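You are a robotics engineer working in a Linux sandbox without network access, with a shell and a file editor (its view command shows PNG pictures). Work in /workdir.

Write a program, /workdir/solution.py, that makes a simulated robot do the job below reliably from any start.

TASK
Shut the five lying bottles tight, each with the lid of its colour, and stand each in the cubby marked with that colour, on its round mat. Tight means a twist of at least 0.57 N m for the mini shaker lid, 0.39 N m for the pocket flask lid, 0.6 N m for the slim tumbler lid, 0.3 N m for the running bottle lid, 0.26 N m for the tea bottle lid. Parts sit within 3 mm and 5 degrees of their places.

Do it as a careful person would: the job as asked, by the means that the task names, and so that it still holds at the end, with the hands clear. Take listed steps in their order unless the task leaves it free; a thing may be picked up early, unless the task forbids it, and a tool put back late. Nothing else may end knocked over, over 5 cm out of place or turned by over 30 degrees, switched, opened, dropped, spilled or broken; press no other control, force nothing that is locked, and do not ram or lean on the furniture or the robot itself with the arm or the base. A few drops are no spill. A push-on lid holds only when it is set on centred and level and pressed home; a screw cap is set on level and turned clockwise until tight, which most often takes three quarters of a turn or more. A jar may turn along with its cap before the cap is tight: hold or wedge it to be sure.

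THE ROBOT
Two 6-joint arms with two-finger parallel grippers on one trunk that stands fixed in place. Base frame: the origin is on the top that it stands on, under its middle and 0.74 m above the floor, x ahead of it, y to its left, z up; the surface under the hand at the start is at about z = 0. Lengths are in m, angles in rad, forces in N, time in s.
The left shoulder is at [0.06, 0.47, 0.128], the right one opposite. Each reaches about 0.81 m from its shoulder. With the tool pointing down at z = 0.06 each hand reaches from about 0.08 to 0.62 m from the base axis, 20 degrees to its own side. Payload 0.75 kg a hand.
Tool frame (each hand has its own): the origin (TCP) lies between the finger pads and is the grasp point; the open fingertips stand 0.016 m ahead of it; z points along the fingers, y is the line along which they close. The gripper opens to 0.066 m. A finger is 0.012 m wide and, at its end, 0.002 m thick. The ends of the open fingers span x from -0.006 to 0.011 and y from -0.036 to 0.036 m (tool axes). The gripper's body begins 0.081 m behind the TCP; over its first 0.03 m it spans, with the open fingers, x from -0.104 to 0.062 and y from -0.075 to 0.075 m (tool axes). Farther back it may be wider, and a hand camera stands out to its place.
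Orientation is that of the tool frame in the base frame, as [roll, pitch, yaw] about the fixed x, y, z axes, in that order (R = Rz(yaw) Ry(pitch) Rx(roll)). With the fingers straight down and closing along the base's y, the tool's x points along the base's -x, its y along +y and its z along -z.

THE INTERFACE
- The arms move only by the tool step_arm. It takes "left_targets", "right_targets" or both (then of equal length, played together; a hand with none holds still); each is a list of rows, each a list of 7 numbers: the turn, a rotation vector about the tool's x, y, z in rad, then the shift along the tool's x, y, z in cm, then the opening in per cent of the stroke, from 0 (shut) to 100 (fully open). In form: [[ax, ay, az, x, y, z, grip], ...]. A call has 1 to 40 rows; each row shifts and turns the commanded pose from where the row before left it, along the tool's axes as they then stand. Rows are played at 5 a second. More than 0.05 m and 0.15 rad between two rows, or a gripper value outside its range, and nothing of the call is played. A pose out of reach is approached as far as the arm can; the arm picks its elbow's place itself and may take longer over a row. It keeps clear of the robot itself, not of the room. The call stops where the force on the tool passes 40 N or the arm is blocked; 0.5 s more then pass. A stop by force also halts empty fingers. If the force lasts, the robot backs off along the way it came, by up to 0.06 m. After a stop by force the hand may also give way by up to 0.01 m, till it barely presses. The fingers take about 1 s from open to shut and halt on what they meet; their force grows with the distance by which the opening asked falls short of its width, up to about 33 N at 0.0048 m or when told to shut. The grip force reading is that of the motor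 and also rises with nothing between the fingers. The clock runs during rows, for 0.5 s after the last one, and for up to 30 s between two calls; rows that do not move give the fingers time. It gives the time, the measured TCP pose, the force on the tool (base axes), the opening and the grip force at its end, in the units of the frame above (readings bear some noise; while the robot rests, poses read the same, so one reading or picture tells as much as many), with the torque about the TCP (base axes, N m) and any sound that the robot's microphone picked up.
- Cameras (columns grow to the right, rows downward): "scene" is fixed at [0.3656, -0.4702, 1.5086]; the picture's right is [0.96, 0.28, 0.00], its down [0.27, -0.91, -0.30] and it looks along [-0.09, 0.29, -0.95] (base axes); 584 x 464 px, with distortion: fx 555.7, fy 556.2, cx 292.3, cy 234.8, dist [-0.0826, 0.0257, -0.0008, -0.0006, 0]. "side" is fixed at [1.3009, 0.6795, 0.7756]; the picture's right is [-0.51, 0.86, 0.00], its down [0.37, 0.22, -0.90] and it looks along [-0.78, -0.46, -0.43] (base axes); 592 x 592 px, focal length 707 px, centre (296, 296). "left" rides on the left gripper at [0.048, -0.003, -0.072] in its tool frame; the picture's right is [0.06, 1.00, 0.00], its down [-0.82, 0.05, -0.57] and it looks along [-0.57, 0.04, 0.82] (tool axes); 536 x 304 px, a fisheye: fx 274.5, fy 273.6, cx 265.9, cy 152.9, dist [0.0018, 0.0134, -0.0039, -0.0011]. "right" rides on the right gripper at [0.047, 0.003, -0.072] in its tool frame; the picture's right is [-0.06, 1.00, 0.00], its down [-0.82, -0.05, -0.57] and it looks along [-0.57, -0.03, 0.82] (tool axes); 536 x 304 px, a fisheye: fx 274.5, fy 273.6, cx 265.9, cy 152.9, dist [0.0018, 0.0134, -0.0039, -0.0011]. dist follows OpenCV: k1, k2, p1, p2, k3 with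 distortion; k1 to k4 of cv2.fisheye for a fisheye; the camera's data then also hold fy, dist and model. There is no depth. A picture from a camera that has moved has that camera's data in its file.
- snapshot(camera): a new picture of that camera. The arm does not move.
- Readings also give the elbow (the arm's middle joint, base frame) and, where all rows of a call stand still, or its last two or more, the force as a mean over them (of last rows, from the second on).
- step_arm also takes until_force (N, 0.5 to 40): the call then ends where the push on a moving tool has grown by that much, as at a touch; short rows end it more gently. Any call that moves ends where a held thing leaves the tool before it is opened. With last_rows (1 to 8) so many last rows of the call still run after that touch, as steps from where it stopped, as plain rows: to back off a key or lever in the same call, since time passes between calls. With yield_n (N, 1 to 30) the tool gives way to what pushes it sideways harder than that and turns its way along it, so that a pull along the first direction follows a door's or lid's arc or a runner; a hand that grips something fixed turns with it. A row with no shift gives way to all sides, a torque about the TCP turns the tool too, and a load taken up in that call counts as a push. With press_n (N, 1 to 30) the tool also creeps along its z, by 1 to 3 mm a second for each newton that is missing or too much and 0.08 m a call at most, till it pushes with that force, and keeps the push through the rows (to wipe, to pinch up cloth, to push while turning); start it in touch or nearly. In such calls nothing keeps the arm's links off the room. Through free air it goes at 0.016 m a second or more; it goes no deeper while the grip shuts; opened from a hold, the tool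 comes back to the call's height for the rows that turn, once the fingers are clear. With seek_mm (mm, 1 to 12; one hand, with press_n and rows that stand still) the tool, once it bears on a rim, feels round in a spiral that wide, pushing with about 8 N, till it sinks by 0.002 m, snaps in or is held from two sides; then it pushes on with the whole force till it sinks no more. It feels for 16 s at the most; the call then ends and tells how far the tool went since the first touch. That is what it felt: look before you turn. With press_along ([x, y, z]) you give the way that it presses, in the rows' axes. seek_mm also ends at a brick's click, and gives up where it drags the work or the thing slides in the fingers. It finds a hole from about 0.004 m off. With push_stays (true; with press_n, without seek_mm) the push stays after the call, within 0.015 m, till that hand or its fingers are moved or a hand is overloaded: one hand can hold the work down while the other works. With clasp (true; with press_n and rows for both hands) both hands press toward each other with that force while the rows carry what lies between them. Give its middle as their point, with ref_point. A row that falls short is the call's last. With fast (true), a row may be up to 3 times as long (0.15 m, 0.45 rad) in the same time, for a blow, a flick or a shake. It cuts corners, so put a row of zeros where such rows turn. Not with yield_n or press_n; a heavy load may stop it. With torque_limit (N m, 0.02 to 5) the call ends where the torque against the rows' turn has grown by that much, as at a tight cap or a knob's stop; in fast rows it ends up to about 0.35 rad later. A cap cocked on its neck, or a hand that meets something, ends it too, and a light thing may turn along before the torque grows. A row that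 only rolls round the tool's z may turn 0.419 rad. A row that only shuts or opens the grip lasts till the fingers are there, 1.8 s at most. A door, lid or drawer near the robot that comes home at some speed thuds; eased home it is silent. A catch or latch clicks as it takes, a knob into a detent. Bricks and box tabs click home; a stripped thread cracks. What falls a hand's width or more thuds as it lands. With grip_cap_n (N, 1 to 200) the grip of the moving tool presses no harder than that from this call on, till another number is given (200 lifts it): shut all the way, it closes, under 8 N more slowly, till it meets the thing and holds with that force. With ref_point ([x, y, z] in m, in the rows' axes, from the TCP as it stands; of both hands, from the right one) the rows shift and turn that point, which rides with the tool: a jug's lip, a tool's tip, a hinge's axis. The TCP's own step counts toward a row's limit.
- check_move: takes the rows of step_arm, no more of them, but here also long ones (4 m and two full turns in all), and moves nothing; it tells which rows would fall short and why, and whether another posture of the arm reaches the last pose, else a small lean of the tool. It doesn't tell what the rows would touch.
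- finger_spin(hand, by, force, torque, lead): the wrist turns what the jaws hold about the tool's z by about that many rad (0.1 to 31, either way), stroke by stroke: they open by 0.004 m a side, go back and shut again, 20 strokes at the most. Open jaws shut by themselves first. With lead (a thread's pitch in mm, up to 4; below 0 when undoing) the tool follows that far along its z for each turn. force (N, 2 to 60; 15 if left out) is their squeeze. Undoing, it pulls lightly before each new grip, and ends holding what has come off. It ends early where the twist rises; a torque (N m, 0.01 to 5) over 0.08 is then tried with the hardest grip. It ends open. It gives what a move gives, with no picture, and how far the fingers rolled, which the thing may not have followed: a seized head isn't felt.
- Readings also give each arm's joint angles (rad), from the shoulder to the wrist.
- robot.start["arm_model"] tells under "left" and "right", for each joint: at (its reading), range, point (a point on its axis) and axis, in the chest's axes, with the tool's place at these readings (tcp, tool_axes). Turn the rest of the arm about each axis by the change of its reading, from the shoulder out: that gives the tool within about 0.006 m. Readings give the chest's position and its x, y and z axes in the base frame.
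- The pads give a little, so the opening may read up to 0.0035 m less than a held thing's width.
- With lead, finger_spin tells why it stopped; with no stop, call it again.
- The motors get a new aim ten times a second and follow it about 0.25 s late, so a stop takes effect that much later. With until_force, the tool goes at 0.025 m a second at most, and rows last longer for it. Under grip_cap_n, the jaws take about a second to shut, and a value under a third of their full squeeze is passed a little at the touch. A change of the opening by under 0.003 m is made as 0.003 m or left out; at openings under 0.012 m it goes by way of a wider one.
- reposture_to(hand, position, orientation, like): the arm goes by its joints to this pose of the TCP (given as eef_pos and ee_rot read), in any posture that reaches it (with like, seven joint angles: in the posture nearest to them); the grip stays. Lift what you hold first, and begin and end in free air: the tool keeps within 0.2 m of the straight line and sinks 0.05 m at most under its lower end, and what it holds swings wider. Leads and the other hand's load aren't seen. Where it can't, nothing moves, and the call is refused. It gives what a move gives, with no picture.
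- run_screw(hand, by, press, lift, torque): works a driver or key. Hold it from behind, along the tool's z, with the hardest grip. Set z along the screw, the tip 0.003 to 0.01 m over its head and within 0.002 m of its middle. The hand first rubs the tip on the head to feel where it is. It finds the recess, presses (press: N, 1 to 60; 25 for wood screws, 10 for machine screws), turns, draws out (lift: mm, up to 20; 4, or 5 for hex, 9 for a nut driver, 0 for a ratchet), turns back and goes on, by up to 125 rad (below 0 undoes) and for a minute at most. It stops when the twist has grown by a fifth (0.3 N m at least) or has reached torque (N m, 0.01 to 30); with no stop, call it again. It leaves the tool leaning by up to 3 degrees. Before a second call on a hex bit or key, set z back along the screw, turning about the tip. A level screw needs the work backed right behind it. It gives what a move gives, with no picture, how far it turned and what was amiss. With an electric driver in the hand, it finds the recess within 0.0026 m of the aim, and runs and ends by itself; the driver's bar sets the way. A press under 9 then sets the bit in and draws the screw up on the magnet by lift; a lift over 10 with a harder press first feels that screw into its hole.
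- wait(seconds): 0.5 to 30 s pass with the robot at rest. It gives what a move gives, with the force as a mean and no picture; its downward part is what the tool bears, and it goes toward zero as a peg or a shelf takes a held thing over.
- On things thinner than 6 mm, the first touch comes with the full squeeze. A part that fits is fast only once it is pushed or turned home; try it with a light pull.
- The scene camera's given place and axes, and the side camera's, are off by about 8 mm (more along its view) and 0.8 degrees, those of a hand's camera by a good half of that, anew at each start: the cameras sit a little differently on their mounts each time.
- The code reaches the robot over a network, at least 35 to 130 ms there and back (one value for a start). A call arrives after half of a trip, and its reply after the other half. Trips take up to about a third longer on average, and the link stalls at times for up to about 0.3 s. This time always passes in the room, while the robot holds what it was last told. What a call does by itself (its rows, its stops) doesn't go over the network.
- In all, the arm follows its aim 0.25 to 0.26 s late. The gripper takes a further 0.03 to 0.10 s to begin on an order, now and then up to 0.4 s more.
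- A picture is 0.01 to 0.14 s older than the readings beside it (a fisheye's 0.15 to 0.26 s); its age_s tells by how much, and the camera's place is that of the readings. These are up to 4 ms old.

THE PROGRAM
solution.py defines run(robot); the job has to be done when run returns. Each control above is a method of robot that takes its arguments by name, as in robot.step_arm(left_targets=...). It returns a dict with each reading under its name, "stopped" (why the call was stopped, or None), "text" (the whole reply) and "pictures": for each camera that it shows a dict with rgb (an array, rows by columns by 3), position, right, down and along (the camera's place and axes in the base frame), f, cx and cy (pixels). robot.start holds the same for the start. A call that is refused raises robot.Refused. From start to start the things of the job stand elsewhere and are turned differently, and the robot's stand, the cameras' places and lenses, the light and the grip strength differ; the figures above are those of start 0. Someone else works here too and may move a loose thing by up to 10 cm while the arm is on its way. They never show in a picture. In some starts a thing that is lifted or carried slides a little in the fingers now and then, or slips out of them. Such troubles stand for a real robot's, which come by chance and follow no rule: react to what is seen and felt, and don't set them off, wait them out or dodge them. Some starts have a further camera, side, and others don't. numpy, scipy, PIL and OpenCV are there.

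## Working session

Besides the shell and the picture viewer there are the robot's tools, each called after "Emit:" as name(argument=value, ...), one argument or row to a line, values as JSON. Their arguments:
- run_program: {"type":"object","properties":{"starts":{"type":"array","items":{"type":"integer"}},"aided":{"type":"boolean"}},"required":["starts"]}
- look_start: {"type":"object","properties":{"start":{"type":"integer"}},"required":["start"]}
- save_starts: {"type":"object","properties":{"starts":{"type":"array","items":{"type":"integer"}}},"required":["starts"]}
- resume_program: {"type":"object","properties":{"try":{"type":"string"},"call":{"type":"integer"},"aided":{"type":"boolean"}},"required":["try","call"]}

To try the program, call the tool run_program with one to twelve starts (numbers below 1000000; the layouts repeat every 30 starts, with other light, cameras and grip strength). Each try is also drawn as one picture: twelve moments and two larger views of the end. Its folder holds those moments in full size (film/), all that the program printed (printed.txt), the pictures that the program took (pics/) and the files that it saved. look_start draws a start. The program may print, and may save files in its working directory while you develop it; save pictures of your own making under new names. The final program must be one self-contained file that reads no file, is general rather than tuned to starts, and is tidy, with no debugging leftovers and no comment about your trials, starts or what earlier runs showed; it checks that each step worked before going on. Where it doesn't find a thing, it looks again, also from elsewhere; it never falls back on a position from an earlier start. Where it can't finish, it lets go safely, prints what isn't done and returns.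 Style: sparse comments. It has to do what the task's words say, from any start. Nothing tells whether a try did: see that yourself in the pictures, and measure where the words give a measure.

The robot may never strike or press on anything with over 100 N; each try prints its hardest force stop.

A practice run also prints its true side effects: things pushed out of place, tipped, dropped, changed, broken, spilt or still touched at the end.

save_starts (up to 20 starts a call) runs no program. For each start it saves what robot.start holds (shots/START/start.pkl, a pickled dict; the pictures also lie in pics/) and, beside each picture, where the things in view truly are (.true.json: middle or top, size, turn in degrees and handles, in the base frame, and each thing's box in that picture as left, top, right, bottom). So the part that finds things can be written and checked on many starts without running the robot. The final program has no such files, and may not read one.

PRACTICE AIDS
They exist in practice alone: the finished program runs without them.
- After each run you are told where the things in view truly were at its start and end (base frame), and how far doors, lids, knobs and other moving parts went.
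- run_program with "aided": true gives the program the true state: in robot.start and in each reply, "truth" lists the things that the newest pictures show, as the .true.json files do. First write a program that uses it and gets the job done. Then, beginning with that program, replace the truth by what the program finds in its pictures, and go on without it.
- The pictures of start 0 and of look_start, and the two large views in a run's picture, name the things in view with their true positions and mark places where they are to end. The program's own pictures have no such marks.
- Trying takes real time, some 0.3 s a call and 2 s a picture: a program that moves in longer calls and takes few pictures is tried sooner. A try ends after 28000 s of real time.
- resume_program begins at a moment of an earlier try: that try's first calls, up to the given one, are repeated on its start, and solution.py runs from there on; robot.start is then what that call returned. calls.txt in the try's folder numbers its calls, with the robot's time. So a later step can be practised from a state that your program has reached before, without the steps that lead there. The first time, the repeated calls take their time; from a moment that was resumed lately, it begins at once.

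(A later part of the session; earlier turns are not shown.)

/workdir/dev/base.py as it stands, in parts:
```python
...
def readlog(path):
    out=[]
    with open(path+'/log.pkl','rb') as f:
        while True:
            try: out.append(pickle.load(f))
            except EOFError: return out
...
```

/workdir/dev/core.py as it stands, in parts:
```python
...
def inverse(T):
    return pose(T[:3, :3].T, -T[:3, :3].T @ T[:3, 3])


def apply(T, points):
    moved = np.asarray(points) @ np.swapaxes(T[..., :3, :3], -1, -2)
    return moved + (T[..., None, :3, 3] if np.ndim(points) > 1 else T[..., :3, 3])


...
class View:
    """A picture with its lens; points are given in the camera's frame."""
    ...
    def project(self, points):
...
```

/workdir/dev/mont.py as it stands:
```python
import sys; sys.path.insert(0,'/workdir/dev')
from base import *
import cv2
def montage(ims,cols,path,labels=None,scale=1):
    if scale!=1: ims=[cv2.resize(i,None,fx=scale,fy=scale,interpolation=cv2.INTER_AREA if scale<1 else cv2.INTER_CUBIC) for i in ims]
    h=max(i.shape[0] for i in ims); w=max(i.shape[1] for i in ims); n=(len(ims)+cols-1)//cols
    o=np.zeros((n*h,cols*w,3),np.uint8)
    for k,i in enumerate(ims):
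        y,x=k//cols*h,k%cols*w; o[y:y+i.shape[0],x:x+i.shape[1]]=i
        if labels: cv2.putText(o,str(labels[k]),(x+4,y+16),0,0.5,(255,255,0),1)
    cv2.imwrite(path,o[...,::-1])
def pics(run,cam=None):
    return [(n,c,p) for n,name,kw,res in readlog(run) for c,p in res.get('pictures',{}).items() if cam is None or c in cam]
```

Emit:
run_program(
  starts=[38,11,12,14,15,16,18,19,21,22,23,24],
  aided=true,
)

```text
start 38: the program ran to its end; ended at 1167 s after 649 calls; force stops 0; side effects: none; picture: runs/022_start38/film.png
truly, at the start (base frame, m): mini shaker middle [0.325, -0.472, 0.028], turned 95.0 degrees; pocket flask middle [0.37, 0.3, 0.024], turned 87.0 degrees; slim tumbler middle [0.426, -0.198, 0.027], turned 85.0 degrees; running bottle middle [0.341, 0.45, 0.027], turned 101.0 degrees; tea bottle middle [0.388, -0.302, 0.026], turned 84.0 degrees; mini shaker lid middle [0.316, -0.014, 0.015], turned 98.0 degrees; pocket flask lid middle [0.333, -0.106, 0.016], turned 89.0 degrees; slim tumbler lid middle [0.448, 0.133, 0.014], turned 82.0 degrees; running bottle lid middle [0.461, 0.018, 0.018], turned 98.0 degrees; tea bottle lid middle [0.479, 0.211, 0.014], turned 85.0 degrees
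truly, at the end (base frame, m): mini shaker middle [0.214, 0.129, 0.085], turned 121.0 degrees; pocket flask middle [0.212, -0.257, 0.091], turned 76.0 degrees; slim tumbler middle [0.215, 0.257, 0.08], turned 125.0 degrees; running bottle middle [0.214, -0.127, 0.091], turned 27.0 degrees; tea bottle middle [0.215, 0.0, 0.087], turned -91.0 degrees; mini shaker lid middle [0.214, 0.129, 0.156], turned 168.0 degrees; pocket flask lid middle [0.212, -0.257, 0.17], turned -8.0 degrees; slim tumbler lid middle [0.215, 0.257, 0.145], turned -142.0 degrees; running bottle lid middle [0.214, -0.127, 0.172], turned -35.0 degrees; tea bottle lid middle [0.215, 0.0, 0.16], turned -60.0 degrees
end 649 1166.7 real 2086

start 11: the program ran to its end; ended at 1310 s after 732 calls; force stops 0; side effects: bottle cup on the floor; picture: runs/022_start11/film.png
truly, at the start (base frame, m): mini shaker middle [0.266, -0.346, 0.028], turned 82.0 degrees; pocket flask middle [0.412, 0.339, 0.024], turned 92.0 degrees; slim tumbler middle [0.438, -0.147, 0.027], turned 88.0 degrees; running bottle middle [0.349, 0.464, 0.027], turned 93.0 degrees; tea bottle middle [0.368, -0.253, 0.026], turned 85.0 degrees; mini shaker lid middle [0.366, 0.1, 0.015], turned 85.0 degrees; pocket flask lid middle [0.417, -0.069, 0.016], turned 94.0 degrees; slim tumbler lid middle [0.442, 0.185, 0.014], turned 85.0 degrees; running bottle lid middle [0.409, 0.02, 0.018], turned 90.0 degrees; tea bottle lid middle [0.456, 0.261, 0.014], turned 86.0 degrees
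truly, at the end (base frame, m): mini shaker middle [0.216, 0.178, 0.085], turned 134.0 degrees; pocket flask middle [0.212, -0.206, 0.091], turned 31.0 degrees; slim tumbler middle [0.205, -0.9, -0.712], turned 0.0 degrees; running bottle middle [0.212, -0.079, 0.091], turned 71.0 degrees; tea bottle middle [0.213, 0.051, 0.087], turned 36.0 degrees; mini shaker lid middle [0.216, 0.178, 0.156], turned 134.0 degrees; pocket flask lid middle [0.212, -0.206, 0.17], turned 22.0 degrees; slim tumbler lid middle [0.391, 0.359, 0.014], turned 25.0 degrees; running bottle lid middle [0.212, -0.079, 0.172], turned 100.0 degrees; tea bottle lid middle [0.213, 0.051, 0.16], turned -121.0 degrees
129 Setback: the pocket flask is not where it should be
137 Setback: the pocket flask is not where it should be
141 Setback: the pocket flask is not where it should be
507 Setback: the slim tumbler is not where it should be
692 Setback: nothing more is in sight and within reach
711 Setback: nothing more is in sight and within reach
730 Setback: nothing more is in sight and within reach
732 Not done: the slim tumbler is not shut tight.
732 Not done: the slim tumbler is not on its mat.
end 732 1309.7 real 2225

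start 12: the program ran to its end; ended at 1123 s after 641 calls; force stops 0; side effects: none; picture: runs/022_start12/film.png
truly, at the start (base frame, m): mini shaker middle [0.295, -0.416, 0.028], turned 85.0 degrees; pocket flask middle [0.392, 0.289, 0.024], turned 93.0 degrees; slim tumbler middle [0.403, -0.211, 0.027], turned 87.0 degrees; running bottle middle [0.435, 0.399, 0.027], turned 87.0 degrees; tea bottle middle [0.431, -0.311, 0.026], turned 93.0 degrees; mini shaker lid middle [0.371, 0.036, 0.015], turned 88.0 degrees; pocket flask lid middle [0.404, -0.119, 0.016], turned 95.0 degrees; slim tumbler lid middle [0.415, 0.121, 0.014], turned 84.0 degrees; running bottle lid middle [0.448, -0.049, 0.018], turned 84.0 degrees; tea bottle lid middle [0.445, 0.209, 0.014], turned 94.0 degrees
truly, at the end (base frame, m): mini shaker middle [0.215, 0.129, 0.085], turned 150.0 degrees; pocket flask middle [0.214, -0.256, 0.091], turned 17.0 degrees; slim tumbler middle [0.215, 0.256, 0.08], turned 119.0 degrees; running bottle middle [0.212, -0.128, 0.091], turned 63.0 degrees; tea bottle middle [0.214, 0.0, 0.087], turned 169.0 degrees; mini shaker lid middle [0.215, 0.129, 0.156], turned 0.0 degrees; pocket flask lid middle [0.214, -0.256, 0.17], turned -132.0 degrees; slim tumbler lid middle [0.215, 0.256, 0.145], turned 142.0 degrees; running bottle lid middle [0.212, -0.128, 0.172], turned 7.0 degrees; tea bottle lid middle [0.214, 0.0, 0.16], turned 67.0 degrees
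end 641 1123.0 real 2052

start 14: the program ran to its end; ended at 1109 s after 639 calls; force stops 0; side effects: none; picture: runs/022_start14/film.png
truly, at the start (base frame, m): mini shaker middle [0.346, -0.463, 0.028], turned 104.0 degrees; pocket flask middle [0.316, 0.312, 0.024], turned 94.0 degrees; slim tumbler middle [0.367, -0.195, 0.027], turned 85.0 degrees; running bottle middle [0.331, 0.451, 0.027], turned 100.0 degrees; tea bottle middle [0.358, -0.301, 0.026], turned 98.0 degrees; mini shaker lid middle [0.271, -0.012, 0.015], turned 107.0 degrees; pocket flask lid middle [0.329, -0.096, 0.016], turned 96.0 degrees; slim tumbler lid middle [0.392, 0.136, 0.014], turned 82.0 degrees; running bottle lid middle [0.441, 0.016, 0.018], turned 97.0 degrees; tea bottle lid middle [0.324, 0.219, 0.014], turned 99.0 degrees
truly, at the end (base frame, m): mini shaker middle [0.165, 0.128, 0.085], turned -180.0 degrees; pocket flask middle [0.162, -0.256, 0.091], turned 48.0 degrees; slim tumbler middle [0.166, 0.256, 0.08], turned 95.0 degrees; running bottle middle [0.165, -0.129, 0.091], turned 68.0 degrees; tea bottle middle [0.163, 0.0, 0.087], turned -60.0 degrees; mini shaker lid middle [0.165, 0.128, 0.156], turned -179.0 degrees; pocket flask lid middle [0.162, -0.256, 0.17], turned -110.0 degrees; slim tumbler lid middle [0.166, 0.256, 0.145], turned 146.0 degrees; running bottle lid middle [0.165, -0.129, 0.172], turned 142.0 degrees; tea bottle lid middle [0.163, 0.0, 0.16], turned 44.0 degrees
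end 639 1108.7 real 2041

start 15: the program ran to its end; ended at 1073 s after 595 calls; force stops 0; side effects: none; picture: runs/022_start15/film.png
truly, at the start (base frame, m): mini shaker middle [0.37, -0.394, 0.028], turned 91.0 degrees; pocket flask middle [0.332, 0.304, 0.024], turned 87.0 degrees; slim tumbler middle [0.299, -0.219, 0.027], turned 94.0 degrees; running bottle middle [0.379, 0.426, 0.027], turned 90.0 degrees; tea bottle middle [0.383, -0.321, 0.026], turned 91.0 degrees; mini shaker lid middle [0.394, 0.063, 0.015], turned 94.0 degrees; pocket flask lid middle [0.3, -0.103, 0.016], turned 89.0 degrees; slim tumbler lid middle [0.268, 0.111, 0.014], turned 91.0 degrees; running bottle lid middle [0.418, -0.021, 0.018], turned 87.0 degrees; tea bottle lid middle [0.41, 0.199, 0.014], turned 92.0 degrees
truly, at the end (base frame, m): mini shaker middle [0.164, 0.129, 0.085], turned 164.0 degrees; pocket flask middle [0.163, -0.257, 0.091], turned 8.0 degrees; slim tumbler middle [0.165, 0.257, 0.08], turned 125.0 degrees; running bottle middle [0.379, 0.426, 0.027], turned 90.0 degrees; tea bottle middle [0.162, 0.0, 0.087], turned -120.0 degrees; mini shaker lid middle [0.164, 0.129, 0.156], turned 20.0 degrees; pocket flask lid middle [0.163, -0.257, 0.17], turned -103.0 degrees; slim tumbler lid middle [0.165, 0.257, 0.145], turned -130.0 degrees; running bottle lid middle [0.418, -0.021, 0.018], turned 87.0 degrees; tea bottle lid middle [0.162, 0.0, 0.16], turned -2.0 degrees
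534 Setback: the right arm was stopped: stopped in row 3 (right hand): the arm was blocked (upper arm on something outside); the commanded pose is now the measured
563 Setback: the right arm was stopped: stopped in row 4 (right hand): the arm was blocked (upper arm on something outside); the commanded pose is now the measured
591 Setback: the right arm was stopped: stopped in row 4 (right hand): the arm was blocked (upper arm on something outside); the commanded pose is now the measured
595 Not done: the running bottle is not shut tight.
595 Not done: the running bottle is not on its mat.
end 595 1073.4 real 1854

start 16: the program ran to its end; ended at 1100 s after 658 calls; force stops 0; side effects: none; picture: runs/022_start16/film.png
truly, at the start (base frame, m): mini shaker middle [0.357, -0.439, 0.028], turned 94.0 degrees; pocket flask middle [0.401, 0.297, 0.024], turned 89.0 degrees; slim tumbler middle [0.443, -0.197, 0.027], turned 94.0 degrees; running bottle middle [0.401, 0.407, 0.027], turned 89.0 degrees; tea bottle middle [0.414, -0.29, 0.026], turned 89.0 degrees; mini shaker lid middle [0.359, 0.018, 0.015], turned 97.0 degrees; pocket flask lid middle [0.386, -0.111, 0.016], turned 91.0 degrees; slim tumbler lid middle [0.412, 0.134, 0.014], turned 91.0 degrees; running bottle lid middle [0.431, -0.04, 0.018], turned 86.0 degrees; tea bottle lid middle [0.468, 0.227, 0.014], turned 90.0 degrees
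truly, at the end (base frame, m): mini shaker middle [0.215, 0.128, 0.085], turned 124.0 degrees; pocket flask middle [0.214, -0.256, 0.091], turned 49.0 degrees; slim tumbler middle [0.216, 0.256, 0.08], turned 110.0 degrees; running bottle middle [0.213, -0.128, 0.091], turned 11.0 degrees; tea bottle middle [0.215, 0.0, 0.087], turned -106.0 degrees; mini shaker lid middle [0.215, 0.128, 0.156], turned -25.0 degrees; pocket flask lid middle [0.214, -0.256, 0.17], turned -147.0 degrees; slim tumbler lid middle [0.216, 0.256, 0.145], turned -148.0 degrees; running bottle lid middle [0.213, -0.128, 0.172], turned -66.0 degrees; tea bottle lid middle [0.215, 0.0, 0.16], turned -11.0 degrees
end 658 1100.1 real 1963

start 18: the program ran to its end; ended at 1248 s after 748 calls; force stops 0; side effects: none; picture: runs/022_start18/film.png
truly, at the start (base frame, m): mini shaker middle [0.304, -0.423, 0.028], turned 79.0 degrees; pocket flask middle [0.424, 0.278, 0.024], turned 91.0 degrees; slim tumbler middle [0.444, -0.208, 0.027], turned 95.0 degrees; running bottle middle [0.317, 0.436, 0.027], turned 86.0 degrees; tea bottle middle [0.433, -0.32, 0.026], turned 97.0 degrees; mini shaker lid middle [0.422, 0.019, 0.015], turned 82.0 degrees; pocket flask lid middle [0.419, -0.13, 0.016], turned 93.0 degrees; slim tumbler lid middle [0.409, 0.122, 0.014], turned 92.0 degrees; running bottle lid middle [0.318, -0.012, 0.018], turned 83.0 degrees; tea bottle lid middle [0.406, 0.2, 0.014], turned 98.0 degrees
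truly, at the end (base frame, m): mini shaker middle [0.214, 0.128, 0.085], turned 139.0 degrees; pocket flask middle [0.214, -0.256, 0.091], turned 20.0 degrees; slim tumbler middle [0.214, 0.254, 0.08], turned 140.0 degrees; running bottle middle [0.214, -0.128, 0.091], turned 52.0 degrees; tea bottle middle [0.213, 0.0, 0.087], turned -92.0 degrees; mini shaker lid middle [0.214, 0.128, 0.156], turned 8.0 degrees; pocket flask lid middle [0.214, -0.256, 0.17], turned 50.0 degrees; slim tumbler lid middle [0.214, 0.254, 0.145], turned -116.0 degrees; running bottle lid middle [0.214, -0.128, 0.172], turned 4.0 degrees; tea bottle lid middle [0.213, 0.0, 0.16], turned -62.0 degrees
end 748 1248.0 real 2252

start 19: the program ran to its end; ended at 1322 s after 805 calls; force stops 0; side effects: none; picture: runs/022_start19/film.png
truly, at the start (base frame, m): mini shaker middle [0.319, -0.412, 0.028], turned 78.0 degrees; pocket flask middle [0.414, 0.313, 0.024], turned 82.0 degrees; slim tumbler middle [0.433, -0.204, 0.027], turned 93.0 degrees; running bottle middle [0.389, 0.402, 0.027], turned 93.0 degrees; tea bottle middle [0.37, -0.295, 0.026], turned 87.0 degrees; mini shaker lid middle [0.446, 0.028, 0.015], turned 81.0 degrees; pocket flask lid middle [0.347, -0.09, 0.016], turned 84.0 degrees; slim tumbler lid middle [0.411, 0.128, 0.014], turned 90.0 degrees; running bottle lid middle [0.447, -0.043, 0.018], turned 90.0 degrees; tea bottle lid middle [0.434, 0.221, 0.014], turned 88.0 degrees
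truly, at the end (base frame, m): mini shaker middle [0.213, 0.129, 0.085], turned 110.0 degrees; pocket flask middle [0.214, -0.257, 0.091], turned 11.0 degrees; slim tumbler middle [0.214, 0.256, 0.08], turned 113.0 degrees; running bottle middle [0.213, -0.127, 0.091], turned 11.0 degrees; tea bottle middle [0.213, -0.001, 0.087], turned -82.0 degrees; mini shaker lid middle [0.213, 0.129, 0.156], turned -55.0 degrees; pocket flask lid middle [0.214, -0.257, 0.17], turned -125.0 degrees; slim tumbler lid middle [0.214, 0.256, 0.145], turned 153.0 degrees; running bottle lid middle [0.213, -0.127, 0.172], turned 86.0 degrees; tea bottle lid middle [0.213, -0.001, 0.16], turned -43.0 degrees
end 805 1321.8 real 2383

start 21: the program ran to its end; ended at 1117 s after 672 calls; force stops 0; side effects: none; picture: runs/022_start21/film.png
truly, at the start (base frame, m): mini shaker middle [0.363, -0.392, 0.028], turned 96.0 degrees; pocket flask middle [0.43, 0.354, 0.024], turned 76.0 degrees; slim tumbler middle [0.381, -0.158, 0.027], turned 95.0 degrees; running bottle middle [0.32, 0.529, 0.027], turned 101.0 degrees; tea bottle middle [0.391, -0.282, 0.026], turned 90.0 degrees; mini shaker lid middle [0.353, 0.065, 0.015], turned 99.0 degrees; pocket flask lid middle [0.319, -0.039, 0.016], turned 78.0 degrees; slim tumbler lid middle [0.349, 0.172, 0.014], turned 92.0 degrees; running bottle lid middle [0.442, 0.098, 0.018], turned 98.0 degrees; tea bottle lid middle [0.431, 0.237, 0.014], turned 91.0 degrees
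truly, at the end (base frame, m): mini shaker middle [0.213, 0.178, 0.085], turned 139.0 degrees; pocket flask middle [0.212, -0.206, 0.091], turned 70.0 degrees; slim tumbler middle [0.213, 0.307, 0.08], turned 91.0 degrees; running bottle middle [0.214, -0.078, 0.091], turned 46.0 degrees; tea bottle middle [0.213, 0.049, 0.087], turned 142.0 degrees; mini shaker lid middle [0.213, 0.178, 0.156], turned -102.0 degrees; pocket flask lid middle [0.212, -0.206, 0.17], turned -4.0 degrees; slim tumbler lid middle [0.213, 0.307, 0.145], turned -167.0 degrees; running bottle lid middle [0.214, -0.078, 0.172], turned -21.0 degrees; tea bottle lid middle [0.213, 0.049, 0.16], turned -120.0 degrees
end 672 1117.2 real 2000

start 22: the program ran to its end; ended at 1018 s after 601 calls; force stops 0; side effects: none; picture: runs/022_start22/film.png
truly, at the start (base frame, m): mini shaker middle [0.316, -0.407, 0.028], turned 83.0 degrees; pocket flask middle [0.375, 0.278, 0.024], turned 90.0 degrees; slim tumbler middle [0.35, -0.214, 0.027], turned 101.0 degrees; running bottle middle [0.371, 0.409, 0.027], turned 83.0 degrees; tea bottle middle [0.351, -0.311, 0.026], turned 91.0 degrees; mini shaker lid middle [0.406, 0.041, 0.015], turned 86.0 degrees; pocket flask lid middle [0.365, -0.13, 0.016], turned 92.0 degrees; slim tumbler lid middle [0.283, 0.111, 0.014], turned 98.0 degrees; running bottle lid middle [0.35, -0.039, 0.018], turned 80.0 degrees; tea bottle lid middle [0.387, 0.208, 0.014], turned 92.0 degrees
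truly, at the end (base frame, m): mini shaker middle [0.164, 0.128, 0.085], turned 110.0 degrees; pocket flask middle [0.164, -0.256, 0.091], turned 64.0 degrees; slim tumbler middle [0.164, 0.256, 0.08], turned 95.0 degrees; running bottle middle [0.163, -0.128, 0.091], turned 8.0 degrees; tea bottle middle [0.164, 0.001, 0.087], turned -75.0 degrees; mini shaker lid middle [0.164, 0.128, 0.156], turned -126.0 degrees; pocket flask lid middle [0.164, -0.256, 0.17], turned -24.0 degrees; slim tumbler lid middle [0.164, 0.256, 0.145], turned -125.0 degrees; running bottle lid middle [0.163, -0.128, 0.172], turned -160.0 degrees; tea bottle lid middle [0.164, 0.001, 0.16], turned -32.0 degrees
end 601 1017.8 real 1866

start 23: the program ran to its end; ended at 1327 s after 796 calls; force stops 0; side effects: none; picture: runs/022_start23/film.png
truly, at the start (base frame, m): mini shaker middle [0.358, -0.427, 0.028], turned 84.0 degrees; pocket flask middle [0.358, 0.315, 0.024], turned 91.0 degrees; slim tumbler middle [0.393, -0.182, 0.027], turned 101.0 degrees; running bottle middle [0.363, 0.425, 0.027], turned 82.0 degrees; tea bottle middle [0.398, -0.272, 0.026], turned 90.0 degrees; mini shaker lid middle [0.439, 0.023, 0.015], turned 87.0 degrees; pocket flask lid middle [0.353, -0.093, 0.016], turned 93.0 degrees; slim tumbler lid middle [0.327, 0.144, 0.014], turned 98.0 degrees; running bottle lid middle [0.339, -0.023, 0.018], turned 79.0 degrees; tea bottle lid middle [0.441, 0.247, 0.014], turned 91.0 degrees
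truly, at the end (base frame, m): mini shaker middle [0.214, 0.127, 0.085], turned 134.0 degrees; pocket flask middle [0.212, -0.257, 0.091], turned 40.0 degrees; slim tumbler middle [0.214, 0.255, 0.08], turned 141.0 degrees; running bottle middle [0.213, -0.128, 0.091], turned 18.0 degrees; tea bottle middle [0.212, -0.001, 0.087], turned 160.0 degrees; mini shaker lid middle [0.214, 0.127, 0.156], turned 20.0 degrees; pocket flask lid middle [0.212, -0.257, 0.17], turned -107.0 degrees; slim tumbler lid middle [0.214, 0.255, 0.145], turned -6.0 degrees; running bottle lid middle [0.213, -0.128, 0.172], turned -64.0 degrees; tea bottle lid middle [0.212, -0.001, 0.16], turned -102.0 degrees
64 Setback: the right hand is held back
end 796 1327.1 real 2353

start 24: the program ran to its end; ended at 859 s after 450 calls; force stops 0; side effects: none; picture: runs/022_start24/film.png
truly, at the start (base frame, m): mini shaker middle [0.33, -0.45, 0.028], turned 88.0 degrees; pocket flask middle [0.384, 0.282, 0.024], turned 92.0 degrees; slim tumbler middle [0.42, -0.201, 0.027], turned 87.0 degrees; running bottle middle [0.353, 0.436, 0.027], turned 101.0 degrees; tea bottle middle [0.387, -0.313, 0.026], turned 93.0 degrees; mini shaker lid middle [0.38, 0.005, 0.015], turned 91.0 degrees; pocket flask lid middle [0.385, -0.126, 0.016], turned 94.0 degrees; slim tumbler lid middle [0.435, 0.131, 0.014], turned 84.0 degrees; running bottle lid middle [0.477, 0.006, 0.018], turned 98.0 degrees; tea bottle lid middle [0.402, 0.208, 0.014], turned 94.0 degrees
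truly, at the end (base frame, m): mini shaker middle [0.26, -0.568, 0.073], turned -30.0 degrees; pocket flask middle [0.214, -0.257, 0.091], turned 82.0 degrees; slim tumbler middle [0.424, 0.021, 0.068], turned 138.0 degrees; running bottle middle [0.236, 0.572, 0.079], turned -120.0 degrees; tea bottle middle [0.214, 0.0, 0.087], turned 105.0 degrees; mini shaker lid middle [0.373, -0.002, 0.015], turned 88.0 degrees; pocket flask lid middle [0.214, -0.257, 0.17], turned 57.0 degrees; slim tumbler lid middle [0.424, 0.021, 0.133], turned -105.0 degrees; running bottle lid middle [0.477, 0.006, 0.018], turned 98.0 degrees; tea bottle lid middle [0.214, 0.0, 0.16], turned 127.0 degrees
358 Setback: the left hand did not get hold of the slim tumbler
428 Setback: nothing more is in sight and within reach
448 Setback: nothing more is in sight and within reach
450 Not done: the mini shaker is not shut tight.
450 Not done: the mini shaker is not on its mat.
450 Not done: the slim tumbler is not shut tight.
450 Not done: the slim tumbler is not on its mat.
450 Not done: the running bottle is not shut tight.
450 Not done: the running bottle is not on its mat.
end 450 858.6 real 1516
```

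```bash
cd /workdir; cat dev/g.sh; grep -E "STEP|Setback|event" runs/022_start11/debug.txt | cut -c1-150; sh dev/g.sh 022_start11 108 142 150 | grep -v glide
```

```text
#!/bin/bash
# g.sh RUN from to [width]
awk -v a=$2 -v b=$3 '($1 ~ /^[0-9]+$/ && $1>=a && $1<=b)' /workdir/runs/$1/debug.txt | cut -c1-${4:-170}
18 STEP shut bl l 44.7 
109 STEP shelve blS r 205.1 
129 Setback: the pocket flask is not where it should be
137 Setback: the pocket flask is not where it should be
141 Setback: the pocket flask is not where it should be
162 STEP shelve blS r 317.9 
195 STEP shut pi r 364.6 
268 STEP shelve piS l 506.1 
317 STEP move grL r 574.9 
339 STEP shut gr l 619.3 
415 STEP shelve grS r 759.2 
462 STEP move crL l 831.3 
482 STEP move cr r 867.1 
507 Setback: the slim tumbler is not where it should be
528 STEP shut or r 963.5 
607 STEP shelve orS l 1106.0 
692 Setback: nothing more is in sight and within reach
    step,plan=_next(j); say('STEP',step.__name__,short(plan[0]),plan[1][0],j.world.reading['clock'],'nudge'*bool(j.world.nudge)); return step,plan
711 Setback: nothing more is in sight and within reach
    step,plan=_next(j); say('STEP',step.__name__,short(plan[0]),plan[1][0],j.world.reading['clock'],'nudge'*bool(j.world.nudge)); return step,plan
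730 Setback: nothing more is in sight and within reach
    step,plan=_next(j); say('STEP',step.__name__,short(plan[0]),plan[1][0],j.world.reading['clock'],'nudge'*bool(j.world.nudge)); return step,plan
108 look left d0.7 rack:3/8 blS:121/1(-9,2,0) cr:33/0(-9,2,0) 
108 > next_step
109 look scene d0.1 pi:27/1(-8,1,-0) cr:33/0(-9,1,0) gr:22/0(-10,2,-1) or:30/0(-8,3,-0) crL:7/2(-10,2,0) orL:30/0(-10,1,0) 
109 STEP shelve blS r 205.1 
110 > pick right blS
112 look right d0.4 rack:76/0 blS:161/2(-11,2,0) gr:49/0(-9,2,-1) piL:27/0(-10,1,0) grL:40/0(-10,1,-0) 
114 look right d0.9 rack:73/0 blS:169/2(-11,2,0) gr:49/0(-9,2,-1) piL:26/0(-10,1,0) grL:42/0(-10,1,-0) 
118 look right d0.6 rack:45/0 blS:173/1(-11,2,0) gr:47/0(-9,2,-1) piL:28/0(-10,1,0) grL:26/0(-11,1,-0) 
118 > close_on right blS
122 look right d0.3 rack:24/0 blS*:158/5(-12,1,0|2d) gr:29/0(-9,2,-1) piL:17/0(-10,1,0) grL:15/0(-11,1,-0) 
122 > carry_in right
124 look right d0.1 rack:21/0 pi:10/1(-5,2,-0) blS*:163/5(-10,2,1) gr:35/0(-9,2,-1) or:16/0(-10,1,-0) 
126 look right d0.6 rack:10/0 pi:14/0(-5,2,-0) blS*:158/1(-11,1,0) gr:16/0(-9,2,-1) or:12/0(-10,1,-0) 
128 look right d0.8 blS*:8/2(-54,1,-23|4d) 
129 look right d0.1 blS*:9/3(-55,2,-23|4d) 
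129 Setback: the pocket flask is not where it should be
129 Traceback (most recent call last):
129 > let_go
129 > free_hand left
130 > free_hand right
133 > put_aside right
133 > stand right
136 look right d0.0 blS*:8/6(-35,-22,-23|7d) 
137 look right d0.0 blS*:8/6(-35,-22,-23|7d) 
137 Setback: the pocket flask is not where it should be
137 Traceback (most recent call last):
137 > free_hand right
138 > put_aside right
138 > stand right
140 look right d0.0 blS*:9/7(-36,-22,-23|7d) 
141 look right d0.0 blS*:7/7(-36,-22,-23|7d) 
141 Setback: the pocket flask is not where it should be
141 Traceback (most recent call last):
141 > free_hand right
142 > put_down_here right
```

```bash
cd /workdir && cat dev/mz.py | head -30; cat dev/base.py | sed -n 1,200p | grep -n "class Log" -A28; python3 dev/mz.py 022_start11/126,022_start11/128,022_start11/136,022_start11/141 2 1.3
```

```text
from mont import *
import sys,os
# mz.py run/n[:x0:y0:x1:y1],... cols scale gamma
cols=int(sys.argv[2]); sc=float(sys.argv[3]); gam=float(sys.argv[4]) if len(sys.argv)>4 else .7
ims=[];names=[];cache={}
for spec in sys.argv[1].split(','):
    if '/' in spec: run,spec=spec.split('/')
    if run not in cache: cache={run:{n:p['rgb'] for n,c,p in pics('/workdir/runs/'+run)}}
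    n,*b=map(int,spec.split(':')); x0,y0,x1,y1=b or (0,0,999,999)
    im=cache[run][n][y0:y1,x0:x1]; im=(255*(im/255.)**gam).astype(np.uint8)
    im=cv2.resize(im,None,fx=sc,fy=sc,interpolation=cv2.INTER_CUBIC)
    f='/workdir/runs/%s/dbg_%03d.npy'%(run,n)
    if os.path.exists(f) and len(sys.argv)<=5:
        for x,y,k in np.load(f): cv2.circle(im,(int((x+.5-x0)*sc),int((y+.5-y0)*sc)),1,[(90,90,255),(0,255,0),(255,0,0)][int(k)],-1)
    ims.append(im); names.append('%s %d'%(run[-2:],n))
montage(ims,cols,'/workdir/pics/m.png',names)
33:class Log:
34-    def __init__(s,robot):
35-        s.r=robot; s.start=robot.start; s.Refused=robot.Refused; s.f=open('log.pkl','wb'); s.n=0; s.last=robot.start; s.put('start',{},robot.start)
36-    def put(s,name,kw,res):
37-        pickle.dump((s.n,name,kw,res),s.f); s.f.flush()
38-    def __getattr__(s,name):
39-        def f(**kw):
40-            res=getattr(s.r,name)(**kw); s.n+=1; s.put(name,kw,res)
41-            if 'clock' in res: s.last=res
42-            return res
43-        return f
44-def readlog(path):
45-    out=[]
46-    with open(path+'/log.pkl','rb') as f:
47-        while True:
48-            try: out.append(pickle.load(f))
49-            except EOFError: return out
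50-def meas(r,h): return pose(Rot.from_euler('xyz',r[h+'_ee_rot']).as_matrix(),r[h+'_eef_pos'])
51-def joints(r,h): return np.delete(np.array(r[h+'_joint angles']),2)
52-def rows(A,B,g,step=0.03,turn=0.12):
53-    d=B[:3,3]-A[:3,3]; w=logR(A[:3,:3].T@B[:3,:3]); n=int(max(1,np.ceil(np.linalg.norm(d)/step),np.ceil(np.linalg.norm(w)/turn)))
54-    return [list(w/n)+list((A[:3,:3]@expR(w*i/n)).T@d/n*100)+[g] for i in range(n)]
55-def err(A,B): return np.r_[(B[:3,3]-A[:3,3])*1000,np.degrees(logR(B[:3,:3]@A[:3,:3].T))]
56-class Arm:
57-    def __init__(s,robot,h): s.r=robot; s.h=h; s.cmd=meas(robot.start,h); s.g=100
58-    @property
59-    def T(s): return meas(s.r.last,s.h)
60-    @property
61-    def q(s): return joints(s.r.last,s.h)
```

View /workdir/pics/m.png

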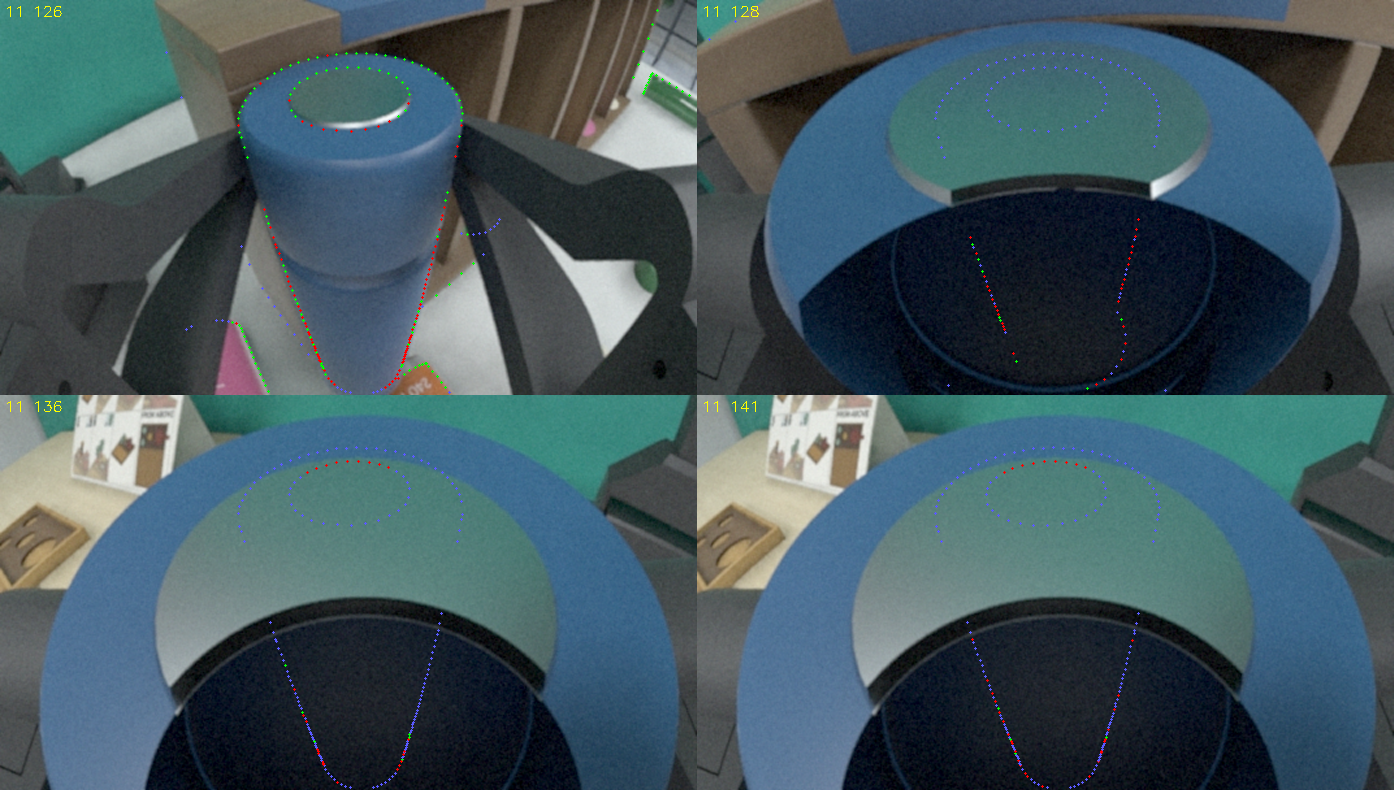

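```bash
cd /workdir/dev && cat > tl.py <<'EOF'
import sys; from base import *
np.set_printoptions(precision=3,suppress=True,linewidth=200)
run,h,a,b=sys.argv[1],sys.argv[2],int(sys.argv[3]),int(sys.argv[4]); names=sys.argv[5].split(',') if len(sys.argv)>5 else []
for n,name,kw,r in readlog('/workdir/runs/'+run):
    if a<=n<=b:
        if name=='snapshot':
            print(n,'snap',kw['camera'],[(t['name'],t['centre'],t['yaw'],t['tilt']) for t in r.get('truth',[]) if t['name'] in names])
        elif h+'_targets' in kw:
            print(n,len(kw[h+'_targets']),'t%.1f'%r['clock'],np.array(r[h+'_eef_pos']),'F',np.round(r[h+'_contact_force']).astype(int),'w %.1f g %.0f'%(1000*r[h+'_width'],r[h+'_gripper_force']),r.get('sound') or '',(r['stopped'] or '')[:60])
EOF
python3 tl.py 022_start11 right 118 160 "pocket flask"
```

```text
118 snap right [('pocket flask', [0.347, -0.017, 0.079], -23.0, 0)]
119 3 t230.4 [ 0.344 -0.013  0.147] F [11  8 -3] w 66.0 g 0  
120 2 t232.3 [ 0.344 -0.013  0.148] F [1 0 1] w 46.2 g 33  
121 5 t233.9 [ 0.344 -0.013  0.17 ] F [ 1  1 -7] w 46.2 g 33  
122 snap right [('pocket flask', [0.346, -0.019, 0.101], -23.0, 1)]
123 18 t239.2 [ 0.276 -0.261  0.199] F [16 10 -1] w 46.0 g 33  
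124 snap right [('pocket flask', [0.279, -0.26, 0.13], -26.0, 2)]
125 6 t241.3 [ 0.274 -0.254  0.198] F [ 9 -6 12] w 46.0 g 32  
126 snap right [('pocket flask', [0.279, -0.258, 0.13], -14.0, 2)]
127 11 t244.9 [ 0.231 -0.206  0.174] F [ 2 -3  9] w 37.0 g 33  
128 snap right [('pocket flask', [0.279, -0.218, 0.13], 27.0, 3)]
129 snap right [('pocket flask', [0.279, -0.218, 0.13], 27.0, 3)]
131 2 t249.9 [ 0.23  -0.206  0.174] F [13  4  8] w 36.8 g 33  
132 5 t251.5 [ 0.237 -0.202  0.175] F [-8 -2  8] w 36.8 g 33  
134 24 t266.6 [ 0.359 -0.349  0.147] F [1 0 1] w 36.4 g 33  
135 24 t272.0 [ 0.208 -0.604  0.174] F [ 7  1 -5] w 36.4 g 33  
136 snap right [('pocket flask', [0.241, -0.584, 0.126], 63.0, 7)]
137 snap right [('pocket flask', [0.241, -0.584, 0.126], 63.0, 7)]
138 2 t273.6 [ 0.207 -0.605  0.175] F [ 3  0 -1] w 36.4 g 33  
139 3 t275.7 [ 0.207 -0.605  0.176] F [-1  0 -6] w 36.4 g 33  
140 snap right [('pocket flask', [0.241, -0.584, 0.127], 62.0, 7)]
141 snap right [('pocket flask', [0.241, -0.584, 0.127], 62.0, 7)]
142 2 t277.2 [ 0.208 -0.605  0.176] F [ 1  0 -6] w 36.4 g 33  
143 8 t279.5 [ 0.208 -0.604  0.146] F [ 1 -1  3] w 36.4 g 33  
144 2 t280.9 [ 0.208 -0.604  0.146] F [-1  0 -1] w 66.0 g 0  
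145 9 t283.3 [ 0.209 -0.604  0.196] F [ 1 -1 -5] w 66.0 g 0  
146 20 t288.5 [ 0.277 -0.555  0.3  ] F [ 2  0 -2] w 66.0 g 0  
147 snap scene [('pocket flask', [0.234, -0.588, 0.079], 62.0, 0)]
149 snap left [('pocket flask', [0.234, -0.588, 0.079], 62.0, 0)]
151 snap left [('pocket flask', [0.234, -0.588, 0.079], 62.0, 0)]
153 snap left [('pocket flask', [0.234, -0.588, 0.079], 62.0, 0)]
155 8 t306.0 [ 0.387 -0.442  0.237] F [-8 -2 -4] w 66.0 g 0  
156 snap right [('pocket flask', [0.234, -0.588, 0.079], 62.0, 0)]
157 11 t309.0 [ 0.389 -0.189  0.248] F [-6 -7 -4] w 66.0 g 0  
158 snap right [('pocket flask', [0.234, -0.588, 0.079], 62.0, 0)]
159 17 t313.2 [ 0.376 -0.263  0.232] F [0 2 2] w 66.0 g 0  
160 snap right [('pocket flask', [0.234, -0.588, 0.079], 62.0, 0)]
```

```bash
cd /workdir/dev && sh g.sh 022_start11 461 512 150 | grep -v "Traceback" | grep -vE "glide" | cut -c1-140; python3 tl.py 022_start11 right 490 515 "slim tumbler"
```

```text
461   off grS  [-1.3 -0.8]
461 > next_step
462 look scene d0.1 or:22/2(-160,13,-0|179d) crL:19/5(-12,1,0) orL:51/0(-9,1,0) 
462 STEP move crL l 831.3 
463 > pick left crL
465 look left d0.6 crL:84/0(-11,2,0) orL:89/0(-10,3,0) 
467 look left d0.2 crL:85/0(-11,2,0) orL:87/0(-10,3,0) 
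471 look left d0.3 crL:93/0(-11,2,0) orL:91/2(-10,3,0) 
471 > close_on left crL
474 look left d0.5 crL*:86/0(-12,2,-1) orL:86/0(-10,3,0) 
474 > put_aside left
474 > stand left
476 look left d0.0 crL*:82/2(-11,2,-0) 
478 > release left
481 look left d0.2 crL:74/2(-11,2,0) 
481 > next_step
482 look scene d0.7 cr:32/1(-9,2,0) or:31/4(-160,12,-0|179d) crL:14/1(-11,1,0) orL:50/1(-9,1,0) 
482 STEP move cr r 867.1 
483 > pick right cr
485 look right d0.1 cr:59/0(-9,1,0) 
487 look right d0.1 cr:62/0(-9,1,0) 
490 look right d0.3 cr:57/0(-8,1,0) or:17/0(-159,10,-0|180d) 
490 > close_on right cr
498 look right d0.1 cr*:54/1(-9,1,2) or:21/0(-159,10,-0|180d) 
498 > put_aside right
498 > stand right
501 look right d0.0 cr*:57/0(-10,3,1) 
503 > release right
506 look right d0.0  
507 look right d0.0  
507 Setback: the slim tumbler is not where it should be
507 > let_go
507 > free_hand left
508 > free_hand right
511 > survey
512 look scene d0.4 or:32/4(-159,12,-0|180d) crL:26/1(-10,1,0) orL:50/1(-9,1,0) MISS cr
490 snap right [('slim tumbler', [0.438, -0.147, 0.027], 88.0, 90)]
491 3 t884.7 [ 0.471 -0.143  0.02 ] F [-5 -3  1] w 66.0 g 0  
492 3 t886.0 [ 0.472 -0.141  0.025] F [-2 -2 -3] w 66.0 g 0  
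493 3 t887.2 [ 0.475 -0.142  0.024] F [10  9 -2] w 66.0 g 0  
494 3 t888.4 [ 0.473 -0.143  0.022] F [10  8 -1] w 66.0 g 0  
495 3 t889.6 [ 0.473 -0.143  0.024] F [-1 -1 -4] w 66.0 g 0  
496 2 t891.5 [ 0.474 -0.142  0.024] F [7 7 0] w 52.0 g 33  
497 5 t893.1 [ 0.473 -0.143  0.044] F [ 2  1 -8] w 52.0 g 33  
498 snap right [('slim tumbler', [0.438, -0.147, 0.047], 88.0, 90)]
499 22 t900.2 [ 0.422 -0.401  0.097] F [ 9  4 -4] w 52.0 g 33  
500 22 t905.2 [ 0.205 -0.606  0.124] F [1 0 2] w 52.0 g 33  
501 snap right [('slim tumbler', [0.209, -0.604, 0.094], -60.0, 1)]
502 5 t907.0 [ 0.204 -0.605  0.102] F [ 1 -2  2] w 52.0 g 33  
503 4 t908.4 [ 0.203 -0.606  0.098] F [-7  1 11] w 52.0 g 33  
504 2 t909.6 [ 0.204 -0.605  0.095] F [-2  0  2] w 66.0 g 0  
505 7 t911.6 [ 0.247 -0.58   0.1  ] F [-6 -1  2] w 66.0 g 0  
506 snap right [('slim tumbler', [0.205, -0.991, -0.652], -59.0, 11)]
507 snap right [('slim tumbler', [0.205, -0.944, -0.667], -56.0, 27)]
510 22 t926.2 [ 0.281 -0.496  0.214] F [ 5 -1  1] w 66.0 g 0  
511 22 t931.2 [ 0.277 -0.556  0.297] F [ 1  0 -3] w 66.0 g 0  
512 snap scene [('slim tumbler', [0.205, -0.9, -0.712], 0.0, 90)]
513 snap side [('slim tumbler', [0.205, -0.9, -0.712], 0.0, 90)]
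515 snap left [('slim tumbler', [0.205, -0.9, -0.712], 0.0, 90)]
```

```bash
cd /workdir/dev && cat > tb.py <<'EOF'
from core import *
from base import readlog
import sys,pickle
ims=[]
for run in ('022_start11','022_start24'):
    L=readlog('/workdir/runs/'+run); st=L[0][3]
    for cam in ('scene','side'):
        if cam not in st['pictures']: continue
        v=View(st['pictures'][cam]); im=cv2.resize(v.rgb,None,fx=1.2,fy=1.2)
        for y in (-.7,-.65,-.6,-.55,.55,.6,.65,.7):
            for x in np.arange(-.1,.71,.05):
                p=v.project(apply(inverse(v.stated),np.array([[x,y,0]])))[0]*1.2
                cv2.circle(im,(int(p[0]),int(p[1])),2 if abs(y)==.6 else 1,(255,0,0) if abs(y)==.6 else (0,0,255),-1)
        for x in (.5,.55,.6,.65):
            for y in np.arange(-.5,.51,.1):
                p=v.project(apply(inverse(v.stated),np.array([[x,y,0]])))[0]*1.2
                cv2.circle(im,(int(p[0]),int(p[1])),2 if abs(x)==.6 else 1,(255,0,0) if abs(x)==.6 else (0,0,255),-1)
        c=np.zeros((600,712,3),np.uint8); h=min(600,im.shape[0]); c[:h,:im.shape[1]]=im[-h:,:712]; ims.append(c)
    del L
ims+= [ims[0]*0]*(4-len(ims))
cv2.imwrite('/workdir/pics/m.png',np.vstack([np.hstack(ims[:2]),np.hstack(ims[2:4])])[...,::-1])
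EOF
python3 tb.py
```

```text
(no output)
```

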